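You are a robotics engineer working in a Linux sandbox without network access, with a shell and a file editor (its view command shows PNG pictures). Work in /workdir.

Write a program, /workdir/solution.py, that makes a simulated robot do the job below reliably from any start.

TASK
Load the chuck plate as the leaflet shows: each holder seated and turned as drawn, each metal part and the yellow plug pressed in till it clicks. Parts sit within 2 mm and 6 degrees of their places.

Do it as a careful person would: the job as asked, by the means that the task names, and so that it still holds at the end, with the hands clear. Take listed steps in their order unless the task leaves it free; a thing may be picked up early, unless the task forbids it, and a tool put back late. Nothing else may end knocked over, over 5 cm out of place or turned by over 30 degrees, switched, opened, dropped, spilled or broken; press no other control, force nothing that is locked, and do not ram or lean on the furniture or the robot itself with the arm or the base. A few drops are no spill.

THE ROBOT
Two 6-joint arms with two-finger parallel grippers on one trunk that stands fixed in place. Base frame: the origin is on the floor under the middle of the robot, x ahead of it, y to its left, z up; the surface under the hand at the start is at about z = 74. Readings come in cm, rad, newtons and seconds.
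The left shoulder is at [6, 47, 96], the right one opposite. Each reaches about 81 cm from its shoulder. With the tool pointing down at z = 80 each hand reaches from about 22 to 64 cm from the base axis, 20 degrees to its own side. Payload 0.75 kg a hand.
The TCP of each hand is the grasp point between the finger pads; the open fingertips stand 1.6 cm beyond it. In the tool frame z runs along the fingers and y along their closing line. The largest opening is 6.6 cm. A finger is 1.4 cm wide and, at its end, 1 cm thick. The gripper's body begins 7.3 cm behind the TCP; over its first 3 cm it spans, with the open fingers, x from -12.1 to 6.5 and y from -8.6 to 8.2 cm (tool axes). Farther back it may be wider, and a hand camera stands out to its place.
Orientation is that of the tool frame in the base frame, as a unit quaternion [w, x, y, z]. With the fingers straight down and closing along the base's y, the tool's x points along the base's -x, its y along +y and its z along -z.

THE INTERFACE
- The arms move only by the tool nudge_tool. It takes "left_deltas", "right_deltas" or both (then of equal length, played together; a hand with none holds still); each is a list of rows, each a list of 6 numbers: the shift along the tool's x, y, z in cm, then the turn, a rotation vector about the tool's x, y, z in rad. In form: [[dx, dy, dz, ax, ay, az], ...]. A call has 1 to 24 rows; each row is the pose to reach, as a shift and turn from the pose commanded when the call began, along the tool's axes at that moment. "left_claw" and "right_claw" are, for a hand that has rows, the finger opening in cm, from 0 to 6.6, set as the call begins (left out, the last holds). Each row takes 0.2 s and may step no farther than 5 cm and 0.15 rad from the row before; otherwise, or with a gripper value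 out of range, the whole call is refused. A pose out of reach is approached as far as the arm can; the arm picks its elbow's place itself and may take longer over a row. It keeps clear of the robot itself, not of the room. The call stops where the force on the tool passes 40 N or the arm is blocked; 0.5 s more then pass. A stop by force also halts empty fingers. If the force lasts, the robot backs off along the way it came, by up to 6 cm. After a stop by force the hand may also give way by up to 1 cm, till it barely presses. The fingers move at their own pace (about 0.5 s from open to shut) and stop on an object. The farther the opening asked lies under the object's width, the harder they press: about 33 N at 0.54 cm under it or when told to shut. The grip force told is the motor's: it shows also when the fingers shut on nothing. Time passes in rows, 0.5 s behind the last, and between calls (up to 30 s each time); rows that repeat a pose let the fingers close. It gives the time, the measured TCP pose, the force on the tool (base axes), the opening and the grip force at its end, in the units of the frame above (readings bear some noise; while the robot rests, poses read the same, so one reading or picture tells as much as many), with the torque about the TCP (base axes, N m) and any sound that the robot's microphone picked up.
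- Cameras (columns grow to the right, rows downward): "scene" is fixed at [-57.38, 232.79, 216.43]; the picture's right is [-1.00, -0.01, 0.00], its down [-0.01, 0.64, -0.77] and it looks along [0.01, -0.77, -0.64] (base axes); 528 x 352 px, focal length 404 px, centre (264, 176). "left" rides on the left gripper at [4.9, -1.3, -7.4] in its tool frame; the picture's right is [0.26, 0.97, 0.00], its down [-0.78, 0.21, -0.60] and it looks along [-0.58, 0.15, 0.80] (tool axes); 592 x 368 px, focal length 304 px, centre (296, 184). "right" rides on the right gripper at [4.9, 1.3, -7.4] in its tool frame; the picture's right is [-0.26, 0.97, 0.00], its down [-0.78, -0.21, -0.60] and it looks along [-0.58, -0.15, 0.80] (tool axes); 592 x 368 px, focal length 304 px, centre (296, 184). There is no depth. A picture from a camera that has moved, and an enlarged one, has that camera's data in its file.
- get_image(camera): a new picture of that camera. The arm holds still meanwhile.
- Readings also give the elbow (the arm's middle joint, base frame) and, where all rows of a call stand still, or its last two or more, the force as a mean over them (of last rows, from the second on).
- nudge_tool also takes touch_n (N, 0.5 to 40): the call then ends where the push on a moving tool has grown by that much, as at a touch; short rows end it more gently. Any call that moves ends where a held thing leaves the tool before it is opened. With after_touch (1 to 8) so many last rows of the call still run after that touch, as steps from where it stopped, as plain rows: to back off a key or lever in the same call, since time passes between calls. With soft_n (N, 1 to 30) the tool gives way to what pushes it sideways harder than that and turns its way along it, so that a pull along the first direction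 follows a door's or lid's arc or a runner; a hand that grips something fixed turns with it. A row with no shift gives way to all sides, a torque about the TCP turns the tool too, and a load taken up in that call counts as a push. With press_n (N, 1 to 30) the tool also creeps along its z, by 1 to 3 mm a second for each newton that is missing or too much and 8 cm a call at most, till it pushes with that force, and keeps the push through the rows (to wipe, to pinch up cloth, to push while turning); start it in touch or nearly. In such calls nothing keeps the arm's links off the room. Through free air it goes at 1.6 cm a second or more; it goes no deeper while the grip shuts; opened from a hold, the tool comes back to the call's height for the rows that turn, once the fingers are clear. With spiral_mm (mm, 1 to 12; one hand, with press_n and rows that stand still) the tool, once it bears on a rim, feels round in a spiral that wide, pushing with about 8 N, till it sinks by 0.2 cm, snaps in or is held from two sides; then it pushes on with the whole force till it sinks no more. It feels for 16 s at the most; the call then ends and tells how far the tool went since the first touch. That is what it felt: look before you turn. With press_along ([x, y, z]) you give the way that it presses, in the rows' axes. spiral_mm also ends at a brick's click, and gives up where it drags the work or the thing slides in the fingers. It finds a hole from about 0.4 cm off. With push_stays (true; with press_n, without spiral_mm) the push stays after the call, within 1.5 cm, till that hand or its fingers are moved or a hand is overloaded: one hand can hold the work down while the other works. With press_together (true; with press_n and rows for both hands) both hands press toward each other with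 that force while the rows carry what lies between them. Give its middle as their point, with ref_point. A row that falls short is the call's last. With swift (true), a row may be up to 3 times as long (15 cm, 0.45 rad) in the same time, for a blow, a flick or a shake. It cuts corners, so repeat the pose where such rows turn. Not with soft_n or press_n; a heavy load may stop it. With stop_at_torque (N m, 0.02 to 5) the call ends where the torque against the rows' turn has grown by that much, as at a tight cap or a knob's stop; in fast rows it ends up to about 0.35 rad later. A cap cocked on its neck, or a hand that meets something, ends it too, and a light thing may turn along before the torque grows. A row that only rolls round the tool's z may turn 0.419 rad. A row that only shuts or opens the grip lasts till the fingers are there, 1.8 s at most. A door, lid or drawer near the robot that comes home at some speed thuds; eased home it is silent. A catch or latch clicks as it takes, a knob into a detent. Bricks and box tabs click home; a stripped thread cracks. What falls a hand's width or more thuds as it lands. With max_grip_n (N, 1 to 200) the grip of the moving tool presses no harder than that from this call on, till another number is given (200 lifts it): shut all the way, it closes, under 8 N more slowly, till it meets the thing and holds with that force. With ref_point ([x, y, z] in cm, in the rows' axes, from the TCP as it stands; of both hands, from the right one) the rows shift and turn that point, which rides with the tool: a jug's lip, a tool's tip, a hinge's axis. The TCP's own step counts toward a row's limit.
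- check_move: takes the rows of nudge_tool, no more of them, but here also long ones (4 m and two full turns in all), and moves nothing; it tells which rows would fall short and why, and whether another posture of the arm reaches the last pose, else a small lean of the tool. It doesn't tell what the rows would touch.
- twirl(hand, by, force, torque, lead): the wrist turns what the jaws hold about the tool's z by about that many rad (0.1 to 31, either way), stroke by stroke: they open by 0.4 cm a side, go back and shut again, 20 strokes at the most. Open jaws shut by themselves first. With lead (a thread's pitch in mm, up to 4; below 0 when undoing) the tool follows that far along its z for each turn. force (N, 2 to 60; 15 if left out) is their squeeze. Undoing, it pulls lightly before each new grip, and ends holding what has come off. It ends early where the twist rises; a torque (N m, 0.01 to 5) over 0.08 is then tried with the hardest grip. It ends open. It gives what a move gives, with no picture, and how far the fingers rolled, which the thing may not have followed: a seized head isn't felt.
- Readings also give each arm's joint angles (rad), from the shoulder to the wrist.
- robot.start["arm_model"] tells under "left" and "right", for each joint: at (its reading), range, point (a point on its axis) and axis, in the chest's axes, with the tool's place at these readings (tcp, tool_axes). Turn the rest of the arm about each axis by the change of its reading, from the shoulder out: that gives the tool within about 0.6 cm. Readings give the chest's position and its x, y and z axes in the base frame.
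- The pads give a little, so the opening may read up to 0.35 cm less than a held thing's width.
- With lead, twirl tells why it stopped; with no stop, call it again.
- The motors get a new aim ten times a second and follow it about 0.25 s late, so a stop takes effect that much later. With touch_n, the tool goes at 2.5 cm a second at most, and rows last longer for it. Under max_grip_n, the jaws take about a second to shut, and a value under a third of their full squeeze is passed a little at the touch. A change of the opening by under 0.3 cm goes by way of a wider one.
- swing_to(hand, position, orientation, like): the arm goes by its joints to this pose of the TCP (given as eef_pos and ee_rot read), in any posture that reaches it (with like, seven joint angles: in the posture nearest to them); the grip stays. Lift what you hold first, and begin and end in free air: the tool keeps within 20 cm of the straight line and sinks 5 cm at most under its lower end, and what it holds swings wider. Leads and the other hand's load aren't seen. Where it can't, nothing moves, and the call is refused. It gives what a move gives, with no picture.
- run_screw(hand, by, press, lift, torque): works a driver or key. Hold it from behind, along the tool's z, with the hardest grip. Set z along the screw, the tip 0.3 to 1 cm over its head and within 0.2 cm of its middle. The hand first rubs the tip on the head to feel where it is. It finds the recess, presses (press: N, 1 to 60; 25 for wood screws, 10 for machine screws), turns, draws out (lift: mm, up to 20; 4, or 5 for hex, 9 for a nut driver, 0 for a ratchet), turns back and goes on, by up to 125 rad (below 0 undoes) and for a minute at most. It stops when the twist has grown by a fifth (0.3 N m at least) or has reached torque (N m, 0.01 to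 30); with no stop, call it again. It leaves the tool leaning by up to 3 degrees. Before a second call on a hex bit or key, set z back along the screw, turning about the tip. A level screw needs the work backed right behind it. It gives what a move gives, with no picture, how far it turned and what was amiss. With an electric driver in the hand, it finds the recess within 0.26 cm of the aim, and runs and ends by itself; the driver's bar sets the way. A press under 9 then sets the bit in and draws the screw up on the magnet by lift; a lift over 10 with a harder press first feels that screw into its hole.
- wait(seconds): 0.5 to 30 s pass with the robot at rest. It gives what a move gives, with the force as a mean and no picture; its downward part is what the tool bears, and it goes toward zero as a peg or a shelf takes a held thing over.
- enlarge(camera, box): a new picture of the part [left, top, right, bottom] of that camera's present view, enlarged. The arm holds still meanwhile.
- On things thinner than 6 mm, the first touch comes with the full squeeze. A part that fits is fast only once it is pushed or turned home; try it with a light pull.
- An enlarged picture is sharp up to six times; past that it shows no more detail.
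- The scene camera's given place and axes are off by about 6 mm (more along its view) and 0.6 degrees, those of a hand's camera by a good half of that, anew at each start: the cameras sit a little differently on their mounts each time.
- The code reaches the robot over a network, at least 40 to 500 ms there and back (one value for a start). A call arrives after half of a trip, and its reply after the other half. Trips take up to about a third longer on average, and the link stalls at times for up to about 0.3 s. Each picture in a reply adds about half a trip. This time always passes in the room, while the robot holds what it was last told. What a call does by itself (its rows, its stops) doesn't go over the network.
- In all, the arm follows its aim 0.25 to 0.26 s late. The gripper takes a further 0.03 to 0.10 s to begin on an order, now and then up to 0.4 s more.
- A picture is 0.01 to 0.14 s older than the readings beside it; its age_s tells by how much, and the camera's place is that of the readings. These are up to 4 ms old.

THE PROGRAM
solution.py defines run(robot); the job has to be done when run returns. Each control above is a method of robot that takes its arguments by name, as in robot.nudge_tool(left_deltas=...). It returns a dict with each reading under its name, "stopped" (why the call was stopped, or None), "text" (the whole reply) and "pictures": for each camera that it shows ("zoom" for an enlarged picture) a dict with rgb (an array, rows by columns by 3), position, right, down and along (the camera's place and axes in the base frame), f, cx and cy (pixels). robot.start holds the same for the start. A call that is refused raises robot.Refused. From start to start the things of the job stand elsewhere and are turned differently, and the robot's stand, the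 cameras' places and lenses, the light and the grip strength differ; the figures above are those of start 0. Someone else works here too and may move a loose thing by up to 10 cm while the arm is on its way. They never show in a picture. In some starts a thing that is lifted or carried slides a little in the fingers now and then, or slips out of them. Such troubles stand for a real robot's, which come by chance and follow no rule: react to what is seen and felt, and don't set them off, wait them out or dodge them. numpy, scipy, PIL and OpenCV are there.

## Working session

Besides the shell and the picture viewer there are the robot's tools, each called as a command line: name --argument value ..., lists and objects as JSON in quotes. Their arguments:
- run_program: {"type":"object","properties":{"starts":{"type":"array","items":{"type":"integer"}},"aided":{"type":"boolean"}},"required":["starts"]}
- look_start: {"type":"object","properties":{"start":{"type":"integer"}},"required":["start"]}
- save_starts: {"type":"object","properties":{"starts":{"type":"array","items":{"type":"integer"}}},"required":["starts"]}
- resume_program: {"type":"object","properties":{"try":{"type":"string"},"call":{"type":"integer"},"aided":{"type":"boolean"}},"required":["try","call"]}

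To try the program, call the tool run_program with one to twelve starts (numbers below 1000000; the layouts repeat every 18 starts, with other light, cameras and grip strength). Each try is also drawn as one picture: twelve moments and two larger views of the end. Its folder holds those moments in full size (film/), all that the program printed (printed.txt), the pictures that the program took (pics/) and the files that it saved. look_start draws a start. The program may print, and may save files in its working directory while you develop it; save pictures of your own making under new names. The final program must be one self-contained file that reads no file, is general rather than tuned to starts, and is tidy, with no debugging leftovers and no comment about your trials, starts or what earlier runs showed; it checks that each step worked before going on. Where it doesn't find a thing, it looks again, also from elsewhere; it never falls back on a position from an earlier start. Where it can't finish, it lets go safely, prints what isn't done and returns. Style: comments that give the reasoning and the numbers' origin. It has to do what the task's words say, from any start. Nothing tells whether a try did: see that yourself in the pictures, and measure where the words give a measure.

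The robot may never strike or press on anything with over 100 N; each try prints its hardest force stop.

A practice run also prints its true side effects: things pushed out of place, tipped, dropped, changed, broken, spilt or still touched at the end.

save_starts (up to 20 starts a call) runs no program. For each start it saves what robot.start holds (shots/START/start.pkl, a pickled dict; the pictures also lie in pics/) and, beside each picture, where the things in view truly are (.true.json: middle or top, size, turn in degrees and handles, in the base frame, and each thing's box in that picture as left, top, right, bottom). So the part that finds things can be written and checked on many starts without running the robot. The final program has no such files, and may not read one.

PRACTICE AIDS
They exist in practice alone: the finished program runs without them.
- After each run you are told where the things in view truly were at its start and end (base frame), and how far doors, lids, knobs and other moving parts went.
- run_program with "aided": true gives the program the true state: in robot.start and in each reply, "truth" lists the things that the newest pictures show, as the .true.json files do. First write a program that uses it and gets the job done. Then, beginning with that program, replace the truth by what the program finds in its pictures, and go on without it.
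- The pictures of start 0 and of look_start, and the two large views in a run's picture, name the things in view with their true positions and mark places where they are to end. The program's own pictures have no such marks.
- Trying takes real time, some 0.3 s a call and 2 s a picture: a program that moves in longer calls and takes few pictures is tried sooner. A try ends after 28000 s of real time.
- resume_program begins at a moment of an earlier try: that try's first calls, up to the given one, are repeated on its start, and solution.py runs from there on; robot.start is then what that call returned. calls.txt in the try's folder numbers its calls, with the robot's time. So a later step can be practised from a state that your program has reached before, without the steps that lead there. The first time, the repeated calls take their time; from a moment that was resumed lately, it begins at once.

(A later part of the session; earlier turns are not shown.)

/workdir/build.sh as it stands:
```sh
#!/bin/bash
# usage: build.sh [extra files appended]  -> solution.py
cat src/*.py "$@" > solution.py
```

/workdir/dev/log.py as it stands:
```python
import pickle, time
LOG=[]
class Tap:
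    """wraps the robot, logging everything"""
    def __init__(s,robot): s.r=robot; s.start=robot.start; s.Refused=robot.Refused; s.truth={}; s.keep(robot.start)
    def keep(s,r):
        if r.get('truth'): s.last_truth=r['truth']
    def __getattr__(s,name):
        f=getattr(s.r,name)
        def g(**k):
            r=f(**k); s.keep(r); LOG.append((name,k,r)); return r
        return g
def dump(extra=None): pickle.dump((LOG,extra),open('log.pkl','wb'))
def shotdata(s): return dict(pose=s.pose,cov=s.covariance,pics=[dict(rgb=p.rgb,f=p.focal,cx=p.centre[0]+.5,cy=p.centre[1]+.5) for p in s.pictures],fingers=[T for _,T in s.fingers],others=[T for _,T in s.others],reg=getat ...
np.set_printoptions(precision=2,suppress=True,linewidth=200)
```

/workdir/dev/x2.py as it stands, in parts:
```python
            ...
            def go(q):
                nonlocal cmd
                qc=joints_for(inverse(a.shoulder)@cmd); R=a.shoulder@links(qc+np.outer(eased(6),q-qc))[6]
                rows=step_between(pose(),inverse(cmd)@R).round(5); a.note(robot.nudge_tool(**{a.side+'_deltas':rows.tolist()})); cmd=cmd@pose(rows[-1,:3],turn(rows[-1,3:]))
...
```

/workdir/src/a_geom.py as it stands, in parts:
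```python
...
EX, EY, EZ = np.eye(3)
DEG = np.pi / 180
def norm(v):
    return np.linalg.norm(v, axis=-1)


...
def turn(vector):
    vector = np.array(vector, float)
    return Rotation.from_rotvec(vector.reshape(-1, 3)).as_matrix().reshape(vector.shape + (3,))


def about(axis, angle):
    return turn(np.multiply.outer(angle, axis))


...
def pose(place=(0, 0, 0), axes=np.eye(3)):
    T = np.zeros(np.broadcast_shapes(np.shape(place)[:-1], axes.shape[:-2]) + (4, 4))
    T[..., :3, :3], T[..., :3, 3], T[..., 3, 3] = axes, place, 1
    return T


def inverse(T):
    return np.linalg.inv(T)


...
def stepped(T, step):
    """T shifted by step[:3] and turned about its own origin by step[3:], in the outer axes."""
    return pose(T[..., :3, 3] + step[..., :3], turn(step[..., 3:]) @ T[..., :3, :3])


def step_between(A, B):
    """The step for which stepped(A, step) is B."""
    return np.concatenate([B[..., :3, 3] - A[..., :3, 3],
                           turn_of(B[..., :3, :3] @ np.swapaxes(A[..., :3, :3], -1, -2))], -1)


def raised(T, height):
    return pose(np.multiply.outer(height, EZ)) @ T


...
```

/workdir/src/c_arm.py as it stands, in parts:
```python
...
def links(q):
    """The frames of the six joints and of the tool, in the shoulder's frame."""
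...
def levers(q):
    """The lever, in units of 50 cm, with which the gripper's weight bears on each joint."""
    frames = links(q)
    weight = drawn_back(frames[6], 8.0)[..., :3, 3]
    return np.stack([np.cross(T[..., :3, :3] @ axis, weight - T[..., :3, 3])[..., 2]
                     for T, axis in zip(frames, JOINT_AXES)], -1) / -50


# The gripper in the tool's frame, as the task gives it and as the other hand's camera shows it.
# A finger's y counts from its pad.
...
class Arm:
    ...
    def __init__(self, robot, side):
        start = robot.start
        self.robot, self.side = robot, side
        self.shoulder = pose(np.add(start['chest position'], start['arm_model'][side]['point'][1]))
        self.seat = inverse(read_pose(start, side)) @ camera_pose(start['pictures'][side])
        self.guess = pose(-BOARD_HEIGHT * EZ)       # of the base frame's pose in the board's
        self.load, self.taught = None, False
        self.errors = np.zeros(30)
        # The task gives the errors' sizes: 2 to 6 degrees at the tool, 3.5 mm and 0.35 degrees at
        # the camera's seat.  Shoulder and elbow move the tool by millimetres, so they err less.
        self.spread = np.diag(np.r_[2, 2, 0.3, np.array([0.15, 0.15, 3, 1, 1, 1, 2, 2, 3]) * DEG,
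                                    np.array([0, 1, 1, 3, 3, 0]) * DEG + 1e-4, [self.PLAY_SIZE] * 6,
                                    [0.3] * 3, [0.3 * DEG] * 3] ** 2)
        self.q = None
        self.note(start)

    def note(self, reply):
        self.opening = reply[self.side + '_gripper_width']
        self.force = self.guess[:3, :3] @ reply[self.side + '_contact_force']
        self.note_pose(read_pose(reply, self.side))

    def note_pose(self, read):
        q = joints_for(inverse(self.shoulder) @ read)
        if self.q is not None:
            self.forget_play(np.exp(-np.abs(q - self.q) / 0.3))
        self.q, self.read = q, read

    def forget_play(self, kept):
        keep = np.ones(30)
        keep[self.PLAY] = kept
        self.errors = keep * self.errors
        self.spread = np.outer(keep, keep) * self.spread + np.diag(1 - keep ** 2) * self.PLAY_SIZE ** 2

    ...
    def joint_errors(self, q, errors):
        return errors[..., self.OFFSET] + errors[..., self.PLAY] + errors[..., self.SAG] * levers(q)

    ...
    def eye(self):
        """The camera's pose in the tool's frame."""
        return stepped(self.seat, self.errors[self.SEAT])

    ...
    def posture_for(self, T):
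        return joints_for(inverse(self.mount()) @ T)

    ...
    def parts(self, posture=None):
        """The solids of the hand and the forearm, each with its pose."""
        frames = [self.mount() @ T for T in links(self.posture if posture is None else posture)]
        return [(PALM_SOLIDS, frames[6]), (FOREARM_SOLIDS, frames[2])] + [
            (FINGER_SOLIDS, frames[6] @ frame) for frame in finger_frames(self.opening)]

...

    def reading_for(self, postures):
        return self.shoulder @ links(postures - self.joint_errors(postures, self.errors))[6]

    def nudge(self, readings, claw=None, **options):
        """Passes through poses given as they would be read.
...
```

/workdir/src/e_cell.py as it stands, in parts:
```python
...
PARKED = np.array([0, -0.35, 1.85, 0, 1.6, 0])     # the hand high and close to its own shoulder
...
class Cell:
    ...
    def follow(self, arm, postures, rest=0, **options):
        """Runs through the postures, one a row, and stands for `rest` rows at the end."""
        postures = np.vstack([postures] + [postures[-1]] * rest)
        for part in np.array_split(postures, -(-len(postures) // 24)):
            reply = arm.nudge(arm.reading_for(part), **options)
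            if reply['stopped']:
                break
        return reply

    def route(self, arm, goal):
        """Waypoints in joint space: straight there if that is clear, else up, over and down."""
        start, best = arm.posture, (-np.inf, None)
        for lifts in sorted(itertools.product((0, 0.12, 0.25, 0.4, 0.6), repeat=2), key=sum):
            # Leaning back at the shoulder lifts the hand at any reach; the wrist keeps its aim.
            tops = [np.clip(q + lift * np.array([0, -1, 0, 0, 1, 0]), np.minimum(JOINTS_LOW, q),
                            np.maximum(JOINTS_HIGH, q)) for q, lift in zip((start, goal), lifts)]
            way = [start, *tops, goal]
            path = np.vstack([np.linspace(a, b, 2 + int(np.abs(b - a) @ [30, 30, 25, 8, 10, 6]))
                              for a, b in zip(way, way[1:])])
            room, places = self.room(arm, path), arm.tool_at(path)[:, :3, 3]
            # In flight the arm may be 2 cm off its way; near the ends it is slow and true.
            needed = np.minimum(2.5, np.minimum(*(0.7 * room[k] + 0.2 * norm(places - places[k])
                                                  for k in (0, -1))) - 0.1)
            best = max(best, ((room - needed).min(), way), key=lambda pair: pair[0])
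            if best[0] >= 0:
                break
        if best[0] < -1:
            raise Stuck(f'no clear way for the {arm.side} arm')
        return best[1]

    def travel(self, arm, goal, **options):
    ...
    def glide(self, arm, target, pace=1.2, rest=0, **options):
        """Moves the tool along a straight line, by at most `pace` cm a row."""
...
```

```bash
cd /workdir; python3 - <<'E'
s=open('src/c_arm.py').read()
a=s.index("    def reading_for(self, postures):")
s=s[:a]+'''    def nudge(self, postures, rest=0, claw=None, **options):
        """Passes through the postures, one a row, and stands for `rest` rows at the end.

        A joint starts to move only once its command leads it by its band of friction, so each row
        leads in the way that the joint is to go.  The rows count from the pose as read plus the
        lead that is still in the joints.  Whatever else the arm trails by is thus made up for in
        the next move, and no stop can put command and program out of step for long.
        """
        wanted = postures - self.joint_errors(postures, self.errors)
        ways = np.diff(np.vstack([self.q, wanted]), axis=0)
        leads = GAIN * friction_band(wanted) * np.tanh(ways / (0.06 * DEG))
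        commands = np.vstack([self.q + self.lead, wanted + leads] + [wanted[-1] + leads[-1]] * rest)
        tools = links(commands)[6]
        rows = step_between(pose(), inverse(tools[0]) @ tools[1:])
        options[self.side + '_deltas'] = rows.round(4).tolist()
        if claw is not None:
            options[self.side + '_claw'] = float(claw)
        reply = self.robot.nudge_tool(**options)
        self.lead += commands[-1] - commands[0]
        self.note(reply)
        return reply


'''
s=s.replace("""            self.forget_play(np.exp(-np.abs(q - self.q) / 0.3))
""","""            self.forget_play(np.exp(-np.abs(q - self.q) / 0.3))
            self.lead = np.clip(self.lead - (q - self.q), -GAIN * friction_band(q), GAIN * friction_band(q))
""").replace("        self.q = None\n","        self.q, self.lead = None, np.zeros(6)\n")
s=s.replace("# The gripper in the tool's frame","""GAIN = 0.8


def friction_band(q):
    \"\"\"How far each joint trails its command when it moves slowly; the shoulder's grows with load.\"\"\"
    return ([0.19, 0, 0.4, 0.22, 0.25, 0.18] + [0, 0.85, 0, 0, 0, 0] * np.abs(levers(q))) * DEG


# The gripper in the tool's frame""")
open('src/c_arm.py','w').write(s)
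s=open('src/e_cell.py').read()
a=s.index("        postures = np.vstack([postures] + [postures[-1]] * rest)"); b=s.index("    def route(")
s=s[:a]+'''        parts = np.array_split(postures, -(-len(postures) // (24 - rest)))
        for part in parts:
            reply = arm.nudge(part, rest * (part is parts[-1]), **options)
            if reply['stopped']:
                break
        return reply

'''+s[b:]
open('src/e_cell.py','w').write(s)
s=open('src/a_geom.py').read()
s=s.replace("""    return turn(np.multiply.outer(angle, axis))
""","""    \"\"\"Rodrigues' formula, for one axis and any number of angles.\"\"\"
    cross, angle = np.cross(np.eye(3), axis), np.asarray(angle)[..., None, None]
    return np.eye(3) + np.sin(angle) * cross + (1 - np.cos(angle)) * (cross @ cross)
""")
open('src/a_geom.py','w').write(s)
E
cat > dev/x3.py <<'E'
def run(robot):
    global GAIN
    assert np.allclose(about(EY,0.3),turn(EY*0.3))
    robot=Tap(robot); cell=Cell(robot); cell.surveyed=True; cell.board=None; rng=np.random.default_rng(1)
    cell.travel(cell.arms[1],PARKED); a=cell.arms[0]
    for place,tilt in (([36,13.5,16],0),([36,-9,16],30)):
      T0=pose(place,about(EX,-tilt*DEG)@about(EY,np.pi))
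      for GAIN in (1e-6,0.6,1.0):
        cell.travel(a,a.posture_for(raised(T0,6))); E=[]; D=[]
        def err(T): e=step_between(T,a.tool); tip=e[:3]+np.cross(e[3:],[0,0,-4]); return [norm(tip[:2]),abs(tip[2]),norm(e[3:])/DEG]
        for rep in range(5):
            T=stepped(T0,np.r_[rng.normal(0,.15,2),0,rng.normal(0,.4*DEG,3)]); row=[]
            for k in range(3): cell.glide(a,raised(T,3)); row.append(err(raised(T,3)))
            T=stepped(T,np.r_[rng.normal(0,.1,2),0,rng.normal(0,.3*DEG,3)])
            for k in range(3): cell.glide(a,raised(T,3)); row.append(err(raised(T,3)))
            for h in (2.6,2.2,1.8,1.4,1.0,0.6): cell.glide(a,raised(T,h)); row.append(err(raised(T,h)))
            E.append(row)
        print(place,GAIN); print(np.sqrt((np.array(E)**2).mean(0)).T)
    dump()
E
./build.sh dev/log.py dev/x3.py
```

```text
(no output)
```

run_program --starts '[9]' --aided true

```text
start 9: the program ran to its end; ended at 374 s after 368 calls; force stops 0; side effects: none; picture: runs/009_start9/film.png
truly, at the start (base frame, cm): sprung holder middle [45.8, 15.2, 80.0], turned 91.0 degrees; sprung holder middle [59.9, 17.0, 79.0], turned -138.0 degrees; sprung holder middle [59.5, 3.2, 79.0], turned 70.0 degrees; slit block middle [66.1, -8.8, 76.4], turned -68.0 degrees; brass comb middle [44.0, -35.9, 75.3], turned 88.0 degrees; dovetail punch middle [48.4, -22.6, 78.8], turned 18.0 degrees; chuck plate middle [35.7, 0.0, 77.9], turned -90.0 degrees; chuck kit board middle [42.0, -2.0, 76.9], turned -90.0 degrees; blue parts case middle [34.0, -51.0, 74.8], turned -8.0 degrees; red parts case middle [48.0, -50.5, 74.8], turned 7.0 degrees
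truly, at the end (base frame, cm): sprung holder middle [59.9, 17.0, 79.0], turned -138.0 degrees; sprung holder middle [59.5, 3.2, 79.0], turned 70.0 degrees; slit block middle [66.1, -8.8, 76.4], turned -68.0 degrees; brass comb middle [44.0, -35.9, 75.3], turned 88.0 degrees; dovetail punch middle [48.4, -22.6, 78.8], turned 18.0 degrees; blanking plug middle [31.4, -22.4, 77.0], turned 48.0 degrees; chuck plate middle [35.7, 0.0, 77.9], turned -90.0 degrees; chuck kit board middle [42.0, -2.0, 76.9], turned -90.0 degrees; blue parts case middle [34.0, -51.0, 74.8], turned -8.0 degrees; red parts case middle [48.0, -50.5, 74.8], turned 7.0 degrees; brown mailer left inner wall middle [38.1, -62.6, 74.1], turned to 0.0 degrees (shut 90.0, open 0.0); brown mailer left wall top middle [38.1, -65.8, 74.1], turned to 0.0 degrees (shut 90.0, open 0.0); brown mailer left outer wall middle [38.1, -69.0, 74.1], turned to -0.0 degrees (shut 90.0, open 0.0); brown mailer left front ear middle [30.1, -70.0, 74.1], turned to -0.0 degrees (shut 90.0, open 0.0); brown mailer left back ear middle [46.1, -70.0, 74.1], turned to 0.0 degrees (shut 90.0, open 0.0)
truly, parts that move: brown mailer left inner wall turns from 90 (shut) to 0 (open) degrees: 0 at the start, 0 to 0 on the way, 0 at the end; brown mailer left back ear turns from 90 (shut) to 0 (open) degrees: 0 at the start, 0 to 0 on the way, 0 at the end; brown mailer left wall top turns from 90 (shut) to 0 (open) degrees: 0 at the start, 0 to 0 on the way, 0 at the end; brown mailer left outer wall turns from 90 (shut) to 0 (open) degrees: -0 at the start, -0 to -0 on the way, -0 at the end; brown mailer left front ear turns from 90 (shut) to 0 (open) degrees: -0 at the start, -0 to -0 on the way, -0 at the end
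[36, 13.5, 16] 1e-06
[[0.39 0.09 0.12 0.14 0.07 0.16 0.12 0.17 0.11 0.06 0.07 0.05]
 [1.14 0.26 0.19 0.19 0.11 0.11 0.38 0.33 0.33 0.05 0.07 0.07]
 [1.37 0.54 0.31 0.35 0.27 0.4  0.38 0.55 0.45 0.18 0.24 0.25]]
[36, 13.5, 16] 0.6
[[0.23 0.06 0.13 0.1  0.07 0.1  0.06 0.14 0.1  0.07 0.08 0.07]
 [0.8  0.06 0.21 0.18 0.14 0.11 0.21 0.19 0.16 0.09 0.13 0.14]
 [0.89 0.34 0.25 0.39 0.28 0.23 0.26 0.32 0.42 0.17 0.21 0.24]]
[36, 13.5, 16] 1.0
[[0.09 0.11 0.08 0.09 0.09 0.07 0.07 0.06 0.05 0.05 0.07 0.08]
 [0.14 0.15 0.09 0.09 0.11 0.09 0.09 0.08 0.11 0.09 0.13 0.14]
 [0.35 0.28 0.24 0.27 0.22 0.2  0.18 0.16 0.25 0.19 0.21 0.22]]
[36, -9, 16] 1e-06
[[0.29 0.11 0.09 0.23 0.1  0.14 0.14 0.06 0.1  0.09 0.1  0.14]
 [1.04 0.44 0.42 0.2  0.3  0.34 0.28 0.45 0.34 0.39 0.5  0.41]
 [0.89 0.51 0.46 0.43 0.31 0.44 0.39 0.27 0.45 0.45 0.42 0.52]]
[36, -9, 16] 0.6
[[0.16 0.08 0.12 0.09 0.09 0.1  0.08 0.08 0.08 0.11 0.1  0.07]
 [0.88 0.3  0.56 0.38 0.32 0.08 0.15 0.25 0.2  0.26 0.17 0.21]
 [0.84 0.41 0.43 0.37 0.31 0.29 0.33 0.33 0.23 0.4  0.3  0.26]]
[36, -9, 16] 1.0
[[0.1  0.06 0.06 0.12 0.11 0.09 0.07 0.11 0.12 0.12 0.07 0.09]
 [0.22 0.32 0.17 0.15 0.12 0.22 0.19 0.18 0.29 0.34 0.34 0.23]
 [0.53 0.35 0.18 0.44 0.36 0.21 0.26 0.49 0.36 0.38 0.32 0.28]]
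```

```bash
cd /workdir && ls -la && wc -l src/*.py dev/*.py && cat build.sh
```

```text
total 104
drwxr-xr-x  9 agent agent  4096 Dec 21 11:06 .
drwxr-xr-x 22 root  root   4096 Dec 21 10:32 ..
-rwxr-xr-x  1 agent agent   101 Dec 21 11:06 build.sh
drwxr-xr-x  2 agent agent  4096 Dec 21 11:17 dev
drwxr-xr-x  2 agent agent  4096 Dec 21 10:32 pics
drwxr-xr-x 13 agent agent  4096 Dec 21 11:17 runs
drwxr-xr-x 20 agent agent  4096 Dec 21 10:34 shots
-rw-r--r--  1 agent agent 54092 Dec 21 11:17 solution.py
drwxr-xr-x  2 agent agent  4096 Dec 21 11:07 src
drwxr-xr-x  3 agent agent  4096 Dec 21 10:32 start0
drwxr-xr-x  2 agent agent  4096 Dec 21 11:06 tmp
-rw-r--r--  1 agent agent  3953 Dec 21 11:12 tools.py
   81 src/a_geom.py
  277 src/b_shapes.py
  229 src/c_arm.py
  210 src/d_vision.py
  263 src/e_cell.py
  235 dev/b_shapes_param.py
   16 dev/e1.py
   16 dev/e2.py
   22 dev/e3.py
   16 dev/fr.py
   58 dev/kin0.py
   37 dev/lib0.py
   15 dev/log.py
   55 dev/m2.py
   30 dev/m3.py
   32 dev/m_static.py
   18 dev/m_static2.py
  133 dev/meas.py
    7 dev/prod.py
   29 dev/x1.py
   31 dev/x2.py
   19 dev/x3.py
 1829 total
#!/bin/bash
# usage: build.sh [extra files appended]  -> solution.py
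cat src/*.py "$@" > solution.py
```

```bash
cd /workdir && cat src/a_geom.py src/b_shapes.py
```

```text
import itertools

import cv2
import numpy as np
from scipy.spatial import ConvexHull
from scipy.spatial.transform import Rotation

# ----------------------------------------------------------------------------------------------
# Poses.  A pose is a 4 x 4 matrix, or a stack of them; lengths are in cm and angles in rad.
# ----------------------------------------------------------------------------------------------

EX, EY, EZ = np.eye(3)
DEG = np.pi / 180


def norm(v):
    return np.linalg.norm(v, axis=-1)


def unit(v):
    return v / np.maximum(norm(v), 1e-9)[..., None]


def turn(vector):
    vector = np.array(vector, float)
    return Rotation.from_rotvec(vector.reshape(-1, 3)).as_matrix().reshape(vector.shape + (3,))


def about(axis, angle):
    """Rodrigues' formula, for one axis and any number of angles."""
    cross, angle = np.cross(np.eye(3), axis), np.asarray(angle)[..., None, None]
    return np.eye(3) + np.sin(angle) * cross + (1 - np.cos(angle)) * (cross @ cross)


def turn_of(matrix):
    return Rotation.from_matrix(matrix.reshape(-1, 3, 3)).as_rotvec().reshape(matrix.shape[:-1])


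def pose(place=(0, 0, 0), axes=np.eye(3)):
    T = np.zeros(np.broadcast_shapes(np.shape(place)[:-1], axes.shape[:-2]) + (4, 4))
    T[..., :3, :3], T[..., :3, 3], T[..., 3, 3] = axes, place, 1
    return T


def inverse(T):
    return np.linalg.inv(T)


def carry(T, points):
    """Points of a frame as they lie in the outer one: one set for each pose of a stack."""
    return points @ np.swapaxes(T[..., :3, :3], -1, -2) + (
        T[..., None, :3, 3] if np.ndim(points) > 1 else T[..., :3, 3])


def stepped(T, step):
    """T shifted by step[:3] and turned about its own origin by step[3:], in the outer axes."""
    return pose(T[..., :3, 3] + step[..., :3], turn(step[..., 3:]) @ T[..., :3, :3])


def step_between(A, B):
    """The step for which stepped(A, step) is B."""
    return np.concatenate([B[..., :3, 3] - A[..., :3, 3],
                           turn_of(B[..., :3, :3] @ np.swapaxes(A[..., :3, :3], -1, -2))], -1)


def raised(T, height):
    return pose(np.multiply.outer(height, EZ)) @ T


def drawn_back(T, length):
    """A tool's pose, drawn back along its fingers."""
    return T @ pose(np.multiply.outer(length, -EZ))


def doubt(shift, degrees, axes=np.eye(3)):
    """The covariance of a step, from its standard deviations along and about the given axes."""
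    scale = np.kron(np.eye(2), axes) * np.r_[np.broadcast_to(shift, 3),
                                             np.broadcast_to(degrees, 3) * DEG]
    return scale @ scale.T


# ----------------------------------------------------------------------------------------------
# Shapes.  The kit's sizes were measured in enlarged pictures, with the plate (37 x 11.6 cm) as
# the scale.  Where the things stand is found anew in every run.
# ----------------------------------------------------------------------------------------------

def box(x, y, z):
    """Corners of a box.  Each side is a pair (from, to), or a half width."""
    spans = [(-s, s) if np.isscalar(s) else s for s in (x, y, z)]
    return np.array(list(itertools.product(*spans)), float)


def ring(radius, z, count=24):
    angle = np.arange(count) * 2 * np.pi / count
    return np.c_[radius * np.cos(angle), radius * np.sin(angle), np.full(count, float(z))]


def octagon(x, y, cut, heights):
    """Corners of an upright block with half widths x and y whose corners are cut off."""
    return np.vstack([box(x, y - cut, heights), box(x - cut, y, heights)])


def half_turned(points):
    return [points, points * [-1, -1, 1]]


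def quarter_turned(points):
    return [points @ about(EZ, k * np.pi / 2) for k in range(4)]


def creases(corners):
    """The edges of a convex solid: their ends, and the normals of the faces that meet there."""
    hull = ConvexHull(corners)
    for k, neighbours in enumerate(hull.neighbors):
        for m in neighbours[neighbours > k]:
            one, other = hull.equations[[k, m], :3]
            if one @ other < 0.9999:
                yield *corners[np.intersect1d(hull.simplices[k], hull.simplices[m])], one, other


def skin(corner_sets, spacing):
    """Points along the edges and across the faces of convex solids, for tests of clearance."""
    points = []
    for corners in corner_sets:
        for triangle in corners[ConvexHull(corners).simplices]:
            n = int(norm(triangle - np.roll(triangle, 1, 0)).max() / spacing * 3) + 1
            shares = [(i, j, n - i - j) for i in range(n + 1) for j in range(n + 1 - i)]
            points.append(np.array(shares) @ triangle / n)
    points = np.vstack(points)
    # Of all points in one cell of a grid, the one farthest from the middle stands out most.
    points = points[np.argsort(-norm(points - points.mean(0)))]
    kept = np.unique(np.floor(points / spacing), axis=0, return_index=True)[1]
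    return np.unique(np.vstack([points[kept], *corner_sets]), axis=0)


class Solids:
    """Convex solids, each held as the planes that bound it."""

    def __init__(self, corner_sets):
        self.corners = [np.asarray(c, float) for c in corner_sets]
        self.planes = [np.unique(ConvexHull(c).equations.round(5), axis=0).astype(np.float32)
                       for c in self.corners]
        self.low = np.array([c.min(0) for c in self.corners])
        self.high = np.array([c.max(0) for c in self.corners])

    def entry(self, eye, points, swell=-0.03):
        """At what share of the way from the eye to each point a solid is met; 1 if none is.

        The solids are shrunk a little unless told otherwise, so that none hides its own edges.
        """
        rays = (points - eye).astype(np.float32)
        middles, radii = (self.low + self.high) / 2 - eye, norm(self.high - self.low) / 2 + swell
        near = (middles ** 2).sum(1) - np.maximum(unit(rays) @ middles.T, 0) ** 2 < radii ** 2
        share = np.ones(len(points), np.float32)
        for k in np.nonzero(near.any(0))[0]:
            some, planes = np.nonzero(near[:, k])[0], self.planes[k]
            slope = planes[:, :3] @ rays[some].T + 1e-9
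            cut = (swell - planes[:, :3] @ eye - planes[:, 3])[:, None] / slope
            enter = np.where(slope < 0, cut, 0).max(0, initial=0)
            leave = np.where(slope > 0, cut, 1).min(0, initial=1)
            share[some] = np.minimum(share[some], np.where(enter < leave, enter, 1))
        return share

    def gaps(self, points, within):
        """Each point's distance from the solids (a lower bound; below 0 inside), up to `within`."""
        flat = np.ascontiguousarray(points.reshape(-1, 3).T, np.float32)
        gaps = np.full(flat.shape[1], within, np.float32)

        def inside(among, low, high):
            return np.nonzero(((among > low[:, None] - within)
                               & (among < high[:, None] + within)).all(0))[0]

        near = inside(flat, self.low.min(0), self.high.max(0))
        flat = flat[:, near]
        for planes, low, high in zip(self.planes, self.low, self.high) if len(near) else ():
            some = inside(flat, low, high)
            gaps[near[some]] = np.minimum(gaps[near[some]],
                                          (planes[:, :3] @ flat[:, some] + planes[:, 3:]).max(0))
        return gaps.reshape(points.shape[:-1])


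class Shape:
    """The edges that a thing shows in a picture, and the solids that hide what lies behind it.

    Each edge point keeps its direction and the normals of the two faces that meet there.  An
    edge between two facets of a round body shows only as the body's outline.
    """

    def __init__(self, spacing):
        self.spacing = spacing
        self.rows, self.pieces, self.sketches = [], [], {}

    def edge(self, a, b, one, other, piece=-1):
        length = norm(b - a)
        count = max(1, round(min(length / self.spacing, 12 + length / 0.8)))
        for share in (np.arange(count) + 0.5) / count:
            self.rows.append(np.r_[a + share * (b - a), (b - a) / length, one, other,
                                   length / count, piece])

    def mark(self, loop, normal):
        """An outline drawn on a face, such as a screw's head or the rim of a hole."""
        for a, b in zip(loop, np.roll(loop, 1, axis=0)):
            self.edge(a, b, normal, normal)

    def disc(self, middle, normal, radius, count):
        across = unit(np.cross(normal, [0.3, 0.5, 0.7]))
        axes = np.c_[across, np.cross(normal, across), normal]
        # The polygon's sides are sampled in their middles, which are to lie on the circle.
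        self.mark(ring(radius / np.cos(np.pi / count), 0, count) @ axes.T + middle, normal)

    def solid(self, corners):
        for a, b, one, other in creases(corners):
            self.edge(a, b, one, other, len(self.pieces))
        self.pieces.append(corners)

    def lathe(self, *profile):
        """A convex round piece about the z axis, from pairs of radius and height."""
        self.solid(np.vstack([ring(radius, z) for radius, z in profile]))

    def finish(self):
        self.solids, rows = Solids(self.pieces), np.array(self.rows)
        for k, planes in enumerate(self.solids.planes):
            # No edge shows inside another piece, nor where two pieces join in one flat face.
            heights = rows[:, :3] @ planes[:, :3].T + planes[:, 3]
            flush = np.maximum(rows[:, 6:9] @ planes[:, :3].T, rows[:, 9:12] @ planes[:, :3].T)
            seam = ((heights > -0.01) & (flush > 0.999)).any(1) & (heights.max(1) < 0.01)
            rows = rows[~(seam | (heights.max(1) < -0.01)) | np.isin(rows[:, 13], (k, -1))]
        self.points, self.tangents, self.one, self.other = np.split(rows[:, :12], 4, axis=1)
        self.lengths = rows[:, 12]
        self.outline_only = ((self.one * self.other).sum(1) > 0.9) & (rows[:, 13] >= 0)
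        self.corners = np.vstack(self.pieces)
        return self

    def showing(self, eye):
        """The numbers of the edge points that the thing itself does not hide from the eye."""
        rays = eye - self.points
        one, other = (rays * self.one).sum(1) > 0, (rays * self.other).sum(1) > 0
        some = np.nonzero(np.where(self.outline_only, one != other, one | other))[0]
        return some[self.solids.entry(eye, self.points[some]) >= 1]

    def sketch(self, eye, count):
        """A fixed count of evenly spread edge points that show, and the length each stands for.

        They are kept for each direction, in steps of about ten degrees, since searches ask often.
        """
        key = count, *np.round(unit(eye) * 6)
        if key not in self.sketches:
            some = self.showing(unit(np.array(key[1:]) + 0.01) * norm(eye))
            lengths = np.cumsum(self.lengths[some] * norm(np.cross(self.tangents[some], unit(eye))))
            picked = np.searchsorted(lengths, (np.arange(count) + 0.5) / count * lengths[-1])
            self.sketches[key] = some[picked], lengths[-1] / count
        return self.sketches[key]


# All poses are kept in the board's frame: its origin lies on the board under the plate's middle,
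# x points away from the orange strip, y from chuck 4 to chuck 1, and z up.
BOARD_X, BOARD_Y, TABLE_Z = (-8.7, 21.3), (-32.0, 28.0), -1.0
CHUCKS = {number: np.array([0.8, 22.5 - 9.0 * number, 5.2]) for number in (1, 2, 3, 4)}
RACK_HOLES = [np.array([15.8, y, 4.8]) for y in (4.5, 13.5, 22.5)]


def board_shape():
    """Rounded edges are drawn along the middle of the rounding, up to 0.5 mm inside the faces."""
    shape = Shape(0.35)
    shape.solid(box(BOARD_X, BOARD_Y, (TABLE_Z, 0)))
    shape.solid(octagon(5.78, 18.48, 0.55, (0, 1.56)))                          # plate
    shape.mark(box((-5.42, -3.21), 17.5, (1.6, 1.6))[[0, 2, 6, 4]], EZ)         # orange strip
    prism = np.vstack([box((1.87, 2.79), 0.244, (0, 0.28)), box((1.87, 2.79), 0.1, (0, 0.556))])
    for top in CHUCKS.values():
        shape.solid(octagon(3.47, 3.47, 0.46, (-3.64, -0.01)) + top)
        shape.disc(top, EZ, 1.09, 20)
        shape.disc(top - 0.02 * EZ, EZ, 0.99, 20)
        for corners, screw in zip(quarter_turned(prism), quarter_turned(np.array([2.9, 1.35, 0]))):
            shape.solid(corners + top)
            shape.disc(screw + top, EZ, 0.23, 8)
    shape.solid(box((12.83, 18.77), (0.53, 26.47), (0, 4.75)))                  # rack
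    shape.solid(box((-2.17, 2.77), (-29.47, -24.53), (0, 2.15)))                # the plug's stand
    for hole in RACK_HOLES + [np.array([0.3, -27.0, 2.2])]:
        shape.disc(hole - 0.04 * EZ, EZ, 1.05, 16)
    return shape.finish()


def leaflet_shape():
    """An A3 board that leans back; the origin lies under the middle of its lower edge."""
    shape = Shape(1.0)
    shape.solid(np.vstack([box((0, 0.4), 21, (0, 0)), box((13.4, 13.8), 21, (26.5, 26.5))]))
    return shape.finish()


# The loose things have their origin in the middle of their outer box and z up as they are fitted.
# Their x is the way across the holder's slot, y the way along it.

def holder_shape():
    shape = Shape(0.22)
    shape.solid(box(2.48, 2.48, (0.12, 2.6)))
    for jaw, cheek in zip(half_turned(box((1.33, 2.48), 2.48, (2.6, 4.98))),
                          half_turned(box(2.0, (2.48, 2.8), (1.24, 3.76)))):
        shape.solid(jaw)
        shape.solid(cheek)
    for side in (-1, 1):
        shape.edge(*box((2.48 * side,) * 2, 2.48, (2.6, 2.6))[[0, 2]], side * EX, side * EX)
        for other in (-1, 1):
            for radius in (0.375, 0.19):                                        # brass rings
                shape.disc(np.array([2.53 * side, 1.3 * other, 3.95]), side * EX, radius, 10)
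            shape.disc(np.array([1.2 * other, 2.83 * side, 1.93]), side * EY, 0.28, 8)
    for feet in (box((1.72, 2.48), (1.72, 2.48), (-0.56, 0.12)),
                 box((1.86, 2.48), (0.31, 0.95), (-0.42, 0.12)),
                 box((1.86, 2.48), (-0.95, -0.31), (-0.42, 0.12))):
        for foot in quarter_turned(feet):
            shape.solid(foot)
    shape.lathe((0.79, 0.12), (0.79, -1.86))                                    # spigot
    shape.lathe((0.51, -1.86), (0.51, -2.65))
    shape.lathe((0.85, -2.65), (0.85, -3.2), (0.41, -4.08))
    shape.lathe((0.41, -4.08), (0.6, -4.65), (0.46, -5.0))
    return shape.finish()


PART_X, PART_Y = 1.275, 2.45                                  # half sizes, the same for all three
SLIT_DOTS = np.array([[0, 0, 4.12 - 0.885 * row] for row in range(6)])


def slit_block_shape():
    shape = Shape(0.22)
    shape.solid(box(PART_X, PART_Y, 5.1))
    return shape.finish()


def comb_shape():
    shape = Shape(0.22)
    shape.solid(box(PART_X, PART_Y, (-3.3, 1.3)))
    for y in np.linspace(-1, 1, 4) * (PART_Y - 0.35):
        shape.solid(box(PART_X, (y - 0.35, y + 0.35), (1.3, 3.3)))
    return shape.finish()


def punch_shape():
    shape = Shape(0.22)
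    shape.solid(box(PART_X, PART_Y, (-3.8, 0.98)))
    shape.solid(box(PART_X, 0.8, (0.98, 1.85)))
    shape.solid(np.vstack([box(PART_X, 0.8, (1.85, 1.85)), box(PART_X, 1.6, (3.8, 3.8))]))
    return shape.finish()


def plug_shape():
    shape = Shape(0.22)
    shape.lathe((1.11, 0), (1.11, 1.9), (1.01, 2.0))
    shape.lathe((1.51, -0.32), (1.51, 0))
    shape.lathe((0.89, -2.0), (0.89, -0.32))
    return shape.finish()


class Body:
    """A shape at a pose."""

    def __init__(self, shape, at):
        self.shape, self.pose = shape, at
```

```bash
cd /workdir && cat src/c_arm.py
```

```text
# ----------------------------------------------------------------------------------------------
# The arms.  Link lengths and joint ranges are those of robot.start["arm_model"]; the third of
# its seven joints is fixed and left out.  The wrist is kept bent one way, so that each pose has
# one posture and no move passes the straight wrist, where the forearm would spin.
# ----------------------------------------------------------------------------------------------

UPPER_ARM, FOREARM, HAND = np.array([5.96, 0, 30.0]), 30.0, 19.97
JOINT_AXES = np.array([EZ, EY, EY, EZ, EY, EZ])
# The ranges less about 8 degrees for the errors of the readings, with the elbow never stretched.
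JOINTS_LOW = np.array([-2.0, -1.6, 0.5, -2.4, 0.3, -2.9])
JOINTS_HIGH = np.array([2.0, 1.1, 2.7, 2.4, 2.05, 2.9])
OPEN = 6.6
BOARD_HEIGHT = 75.0         # the task's table height of 74, and the board's thickness


def links(q):
    """The frames of the six joints and of the tool, in the shoulder's frame."""
    frames, T = [], pose()
    for k, reach in enumerate((0 * EZ, 0 * EZ, UPPER_ARM, 0 * EZ, FOREARM * EZ, 0 * EZ)):
        T = T @ pose(reach, about(JOINT_AXES[k], q[..., k]))
        frames.append(T)
    return frames + [T @ pose(HAND * EZ)]


def joints_for(T):
    """The joint angles that put the tool at T in the shoulder's frame; NaN beyond its reach."""
    wrist = T[..., :3, 3] - HAND * T[..., :3, 2]
    upper, kink = norm(UPPER_ARM), np.arctan2(UPPER_ARM[0], UPPER_ARM[2])
    bend = (norm(wrist) ** 2 - upper ** 2 - FOREARM ** 2) / (2 * upper * FOREARM)
    elbow = np.arccos(np.clip(bend, -1, 1))
    swing = np.arctan2(wrist[..., 1], wrist[..., 0])
    lean = (np.arctan2(norm(wrist[..., :2]), wrist[..., 2])
            - np.arctan2(FOREARM * np.sin(elbow), upper + FOREARM * np.cos(elbow)))
    M = about(EY, -lean - elbow) @ about(EZ, -swing) @ T[..., :3, :3]
    q = np.stack([swing, lean - kink, elbow + kink, np.arctan2(M[..., 1, 2], M[..., 0, 2]),
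                  np.arccos(np.clip(M[..., 2, 2], -1, 1)),
                  np.arctan2(M[..., 2, 1], -M[..., 2, 0])], -1)
    return np.where(np.abs(bend)[..., None] <= 1, q, np.nan)


def leeway(q):
    """How far, in rad, a posture is from the nearest limit; below 0 beyond it or out of reach."""
    return np.nan_to_num(np.minimum(q - JOINTS_LOW, JOINTS_HIGH - q).min(-1), nan=-1)


def levers(q):
    """The lever, in units of 50 cm, with which the gripper's weight bears on each joint."""
    frames = links(q)
    weight = drawn_back(frames[6], 8.0)[..., :3, 3]
    return np.stack([np.cross(T[..., :3, :3] @ axis, weight - T[..., :3, 3])[..., 2]
                     for T, axis in zip(frames, JOINT_AXES)], -1) / -50


GAIN = 0.8


def friction_band(q):
    """How far each joint trails its command when it moves slowly; the shoulder's grows with load."""
    return ([0.19, 0, 0.4, 0.22, 0.25, 0.18] + [0, 0.85, 0, 0, 0, 0] * np.abs(levers(q))) * DEG


# The gripper in the tool's frame, as the task gives it and as the other hand's camera shows it.
# A finger's y counts from its pad.
FINGER = [np.vstack([box((-0.4, 0.7), (0, 0.3), (1.65, 1.65)), box((-0.8, 0.9), (0, 1), (0.6, 0.6)),
                     box((-2.1, 1.7), (0.4, 2.5), (-3, -3))]),
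          np.vstack([box((-2.1, 1.7), (0.4, 2.5), (-3, -3)), box(2.8, (0.6, 2.6), (-4.4, -4.4)),
                     box(2.2, (0.6, 2.6), (-7.3, -7.3))])]
PALM = [box(3.0, 8.6, (-10.0, -7.3)), box((-12.1, -4), 2.8, (-14.0, -9.0)),
        box((3, 6.5), 2.6, (-9.6, -6.9)), box((-4.5, 3), 3.5, (-22.0, -10.0))]
FINGER_SOLIDS, PALM_SOLIDS = Solids(FINGER), Solids(PALM)
FOREARM_SOLIDS = Solids([box(3.5, 4.0, (-3.0, FOREARM + 3))])
FINGER_SKIN, PALM_SKIN = skin(FINGER, 1.0), skin(PALM, 2.0)
FOREARM_SKIN = skin(FOREARM_SOLIDS.corners, 5.0)


def finger_frames(opening):
    """The second finger is the first one's mirror image."""
    return [np.diag([1.0, side, 1, 1]) @ pose(EY * opening / 2) for side in (1, -1)]


def read_pose(reply, side):
    w, x, y, z = reply[side + '_ee_rot']
    return pose(reply[side + '_eef_pos'], Rotation.from_quat([x, y, z, w]).as_matrix())


def camera_pose(picture):
    axes = np.c_[picture['right'], picture['down'], picture['along']]
    return pose(picture['position'], Rotation.from_matrix(axes).as_matrix())


class Arm:
    """One arm, and what has been learnt about where its readings are wrong.

    The tool truly lies millimetres and degrees from where it is read.  Each picture of the board
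    tells where the camera truly is, and a Kalman filter puts that down to five causes, six
    numbers each: the shoulder's place against the board, an offset of each joint, its sag under
    the hand's weight, its play (which is forgotten as the joint moves on), and the camera's seat.
    """

    SHOULDER, OFFSET, SAG, PLAY, SEAT = (slice(6 * k, 6 * k + 6) for k in range(5))
    PLAY_SIZE = 0.15 * DEG

    def __init__(self, robot, side):
        start = robot.start
        self.robot, self.side = robot, side
        self.shoulder = pose(np.add(start['chest position'], start['arm_model'][side]['point'][1]))
        self.seat = inverse(read_pose(start, side)) @ camera_pose(start['pictures'][side])
        self.guess = pose(-BOARD_HEIGHT * EZ)       # of the base frame's pose in the board's
        self.load, self.taught = None, False
        self.errors = np.zeros(30)
        # The task gives the errors' sizes: 2 to 6 degrees at the tool, 3.5 mm and 0.35 degrees at
        # the camera's seat.  Shoulder and elbow move the tool by millimetres, so they err less.
        self.spread = np.diag(np.r_[2, 2, 0.3, np.array([0.15, 0.15, 3, 1, 1, 1, 2, 2, 3]) * DEG,
                                    np.array([0, 1, 1, 3, 3, 0]) * DEG + 1e-4, [self.PLAY_SIZE] * 6,
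                                    [0.3] * 3, [0.3 * DEG] * 3] ** 2)
        self.q, self.lead = None, np.zeros(6)
        self.note(start)

    def note(self, reply):
        self.opening = reply[self.side + '_gripper_width']
        self.force = self.guess[:3, :3] @ reply[self.side + '_contact_force']
        self.note_pose(read_pose(reply, self.side))

    def note_pose(self, read):
        q = joints_for(inverse(self.shoulder) @ read)
        if self.q is not None:
            self.forget_play(np.exp(-np.abs(q - self.q) / 0.3))
            self.lead = np.clip(self.lead - (q - self.q), -GAIN * friction_band(q), GAIN * friction_band(q))
        self.q, self.read = q, read

    def forget_play(self, kept):
        keep = np.ones(30)
        keep[self.PLAY] = kept
        self.errors = keep * self.errors
        self.spread = np.outer(keep, keep) * self.spread + np.diag(1 - keep ** 2) * self.PLAY_SIZE ** 2

    def mount(self, errors=None):
        """The shoulder's frame in the board's."""
        errors = self.errors if errors is None else errors
        return stepped(self.guess @ self.shoulder, errors[..., self.SHOULDER])

    @property
    def base(self):
        return self.mount() @ inverse(self.shoulder)

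    def joint_errors(self, q, errors):
        return errors[..., self.OFFSET] + errors[..., self.PLAY] + errors[..., self.SAG] * levers(q)

    @property
    def posture(self):
        """The true joint angles.  All planning is done in these."""
        return self.q + self.joint_errors(self.q, self.errors)

    @property
    def tool(self):
        return self.tool_at(self.posture)

    @property
    def eye(self):
        """The camera's pose in the tool's frame."""
        return stepped(self.seat, self.errors[self.SEAT])

    def tool_at(self, posture):
        return self.mount() @ links(posture)[6]

    def posture_for(self, T):
        return joints_for(inverse(self.mount()) @ T)

    def camera_model(self):
        """The camera's pose, and how it changes with each of the errors."""
        errors = self.errors + np.vstack([np.zeros(30), 1e-4 * np.eye(30)])
        cameras = (self.mount(errors) @ links(self.q + self.joint_errors(self.q, errors))[6]
                   @ stepped(self.seat, errors[:, self.SEAT]))
        return cameras[0], step_between(cameras[0], cameras[1:]).T / 1e-4

    def camera(self):
        """Where the camera is expected, and the covariance of that."""
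        camera, slope = self.camera_model()
        return camera, slope @ self.spread @ slope.T

    def learn(self, camera, covariance):
        before, self.taught = self.errors, True
        for _ in range(3):                  # degrees of error are too much for one linear step
            expected, slope = self.camera_model()
            gain = self.spread @ slope.T @ inverse(slope @ self.spread @ slope.T + covariance)
            self.errors = before + gain @ (step_between(expected, camera)
                                           + slope @ (self.errors - before))
        self.spread = self.spread - gain @ slope @ self.spread
        self.spread = (self.spread + self.spread.T) / 2

    def fingers(self):
        return [(FINGER_SOLIDS, self.tool @ frame) for frame in finger_frames(self.opening)]

    def parts(self, posture=None):
        """The solids of the hand and the forearm, each with its pose."""
        frames = [self.mount() @ T for T in links(self.posture if posture is None else posture)]
        return [(PALM_SOLIDS, frames[6]), (FOREARM_SOLIDS, frames[2])] + [
            (FINGER_SOLIDS, frames[6] @ frame) for frame in finger_frames(self.opening)]

    def skin(self, postures, opening):
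        """Points on the fingers, and on the rest of the arm, for each of the postures."""
        frames = [self.mount() @ T for T in links(postures)]
        fingers = np.vstack([carry(frame, FINGER_SKIN) for frame in finger_frames(opening)])
        return carry(frames[6], fingers), np.concatenate(
            [carry(frames[6], PALM_SKIN), carry(frames[2], FOREARM_SKIN)], -2)

    def nudge(self, postures, rest=0, claw=None, **options):
        """Passes through the postures, one a row, and stands for `rest` rows at the end.

        A joint starts to move only once its command leads it by its band of friction, so each row
        leads in the way that the joint is to go.  The rows count from the pose as read plus the
        lead that is still in the joints.  Whatever else the arm trails by is thus made up for in
        the next move, and no stop can put command and program out of step for long.
        """
        wanted = postures - self.joint_errors(postures, self.errors)
        ways = np.diff(np.vstack([self.q, wanted]), axis=0)
        leads = GAIN * friction_band(wanted) * np.tanh(ways / (0.06 * DEG))
        commands = np.vstack([self.q + self.lead, wanted + leads] + [wanted[-1] + leads[-1]] * rest)
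        tools = links(commands)[6]
        rows = step_between(pose(), inverse(tools[0]) @ tools[1:])
        options[self.side + '_deltas'] = rows.round(4).tolist()
        if claw is not None:
            options[self.side + '_claw'] = float(claw)
        reply = self.robot.nudge_tool(**options)
        self.lead += commands[-1] - commands[0]
        self.note(reply)
        return reply
```

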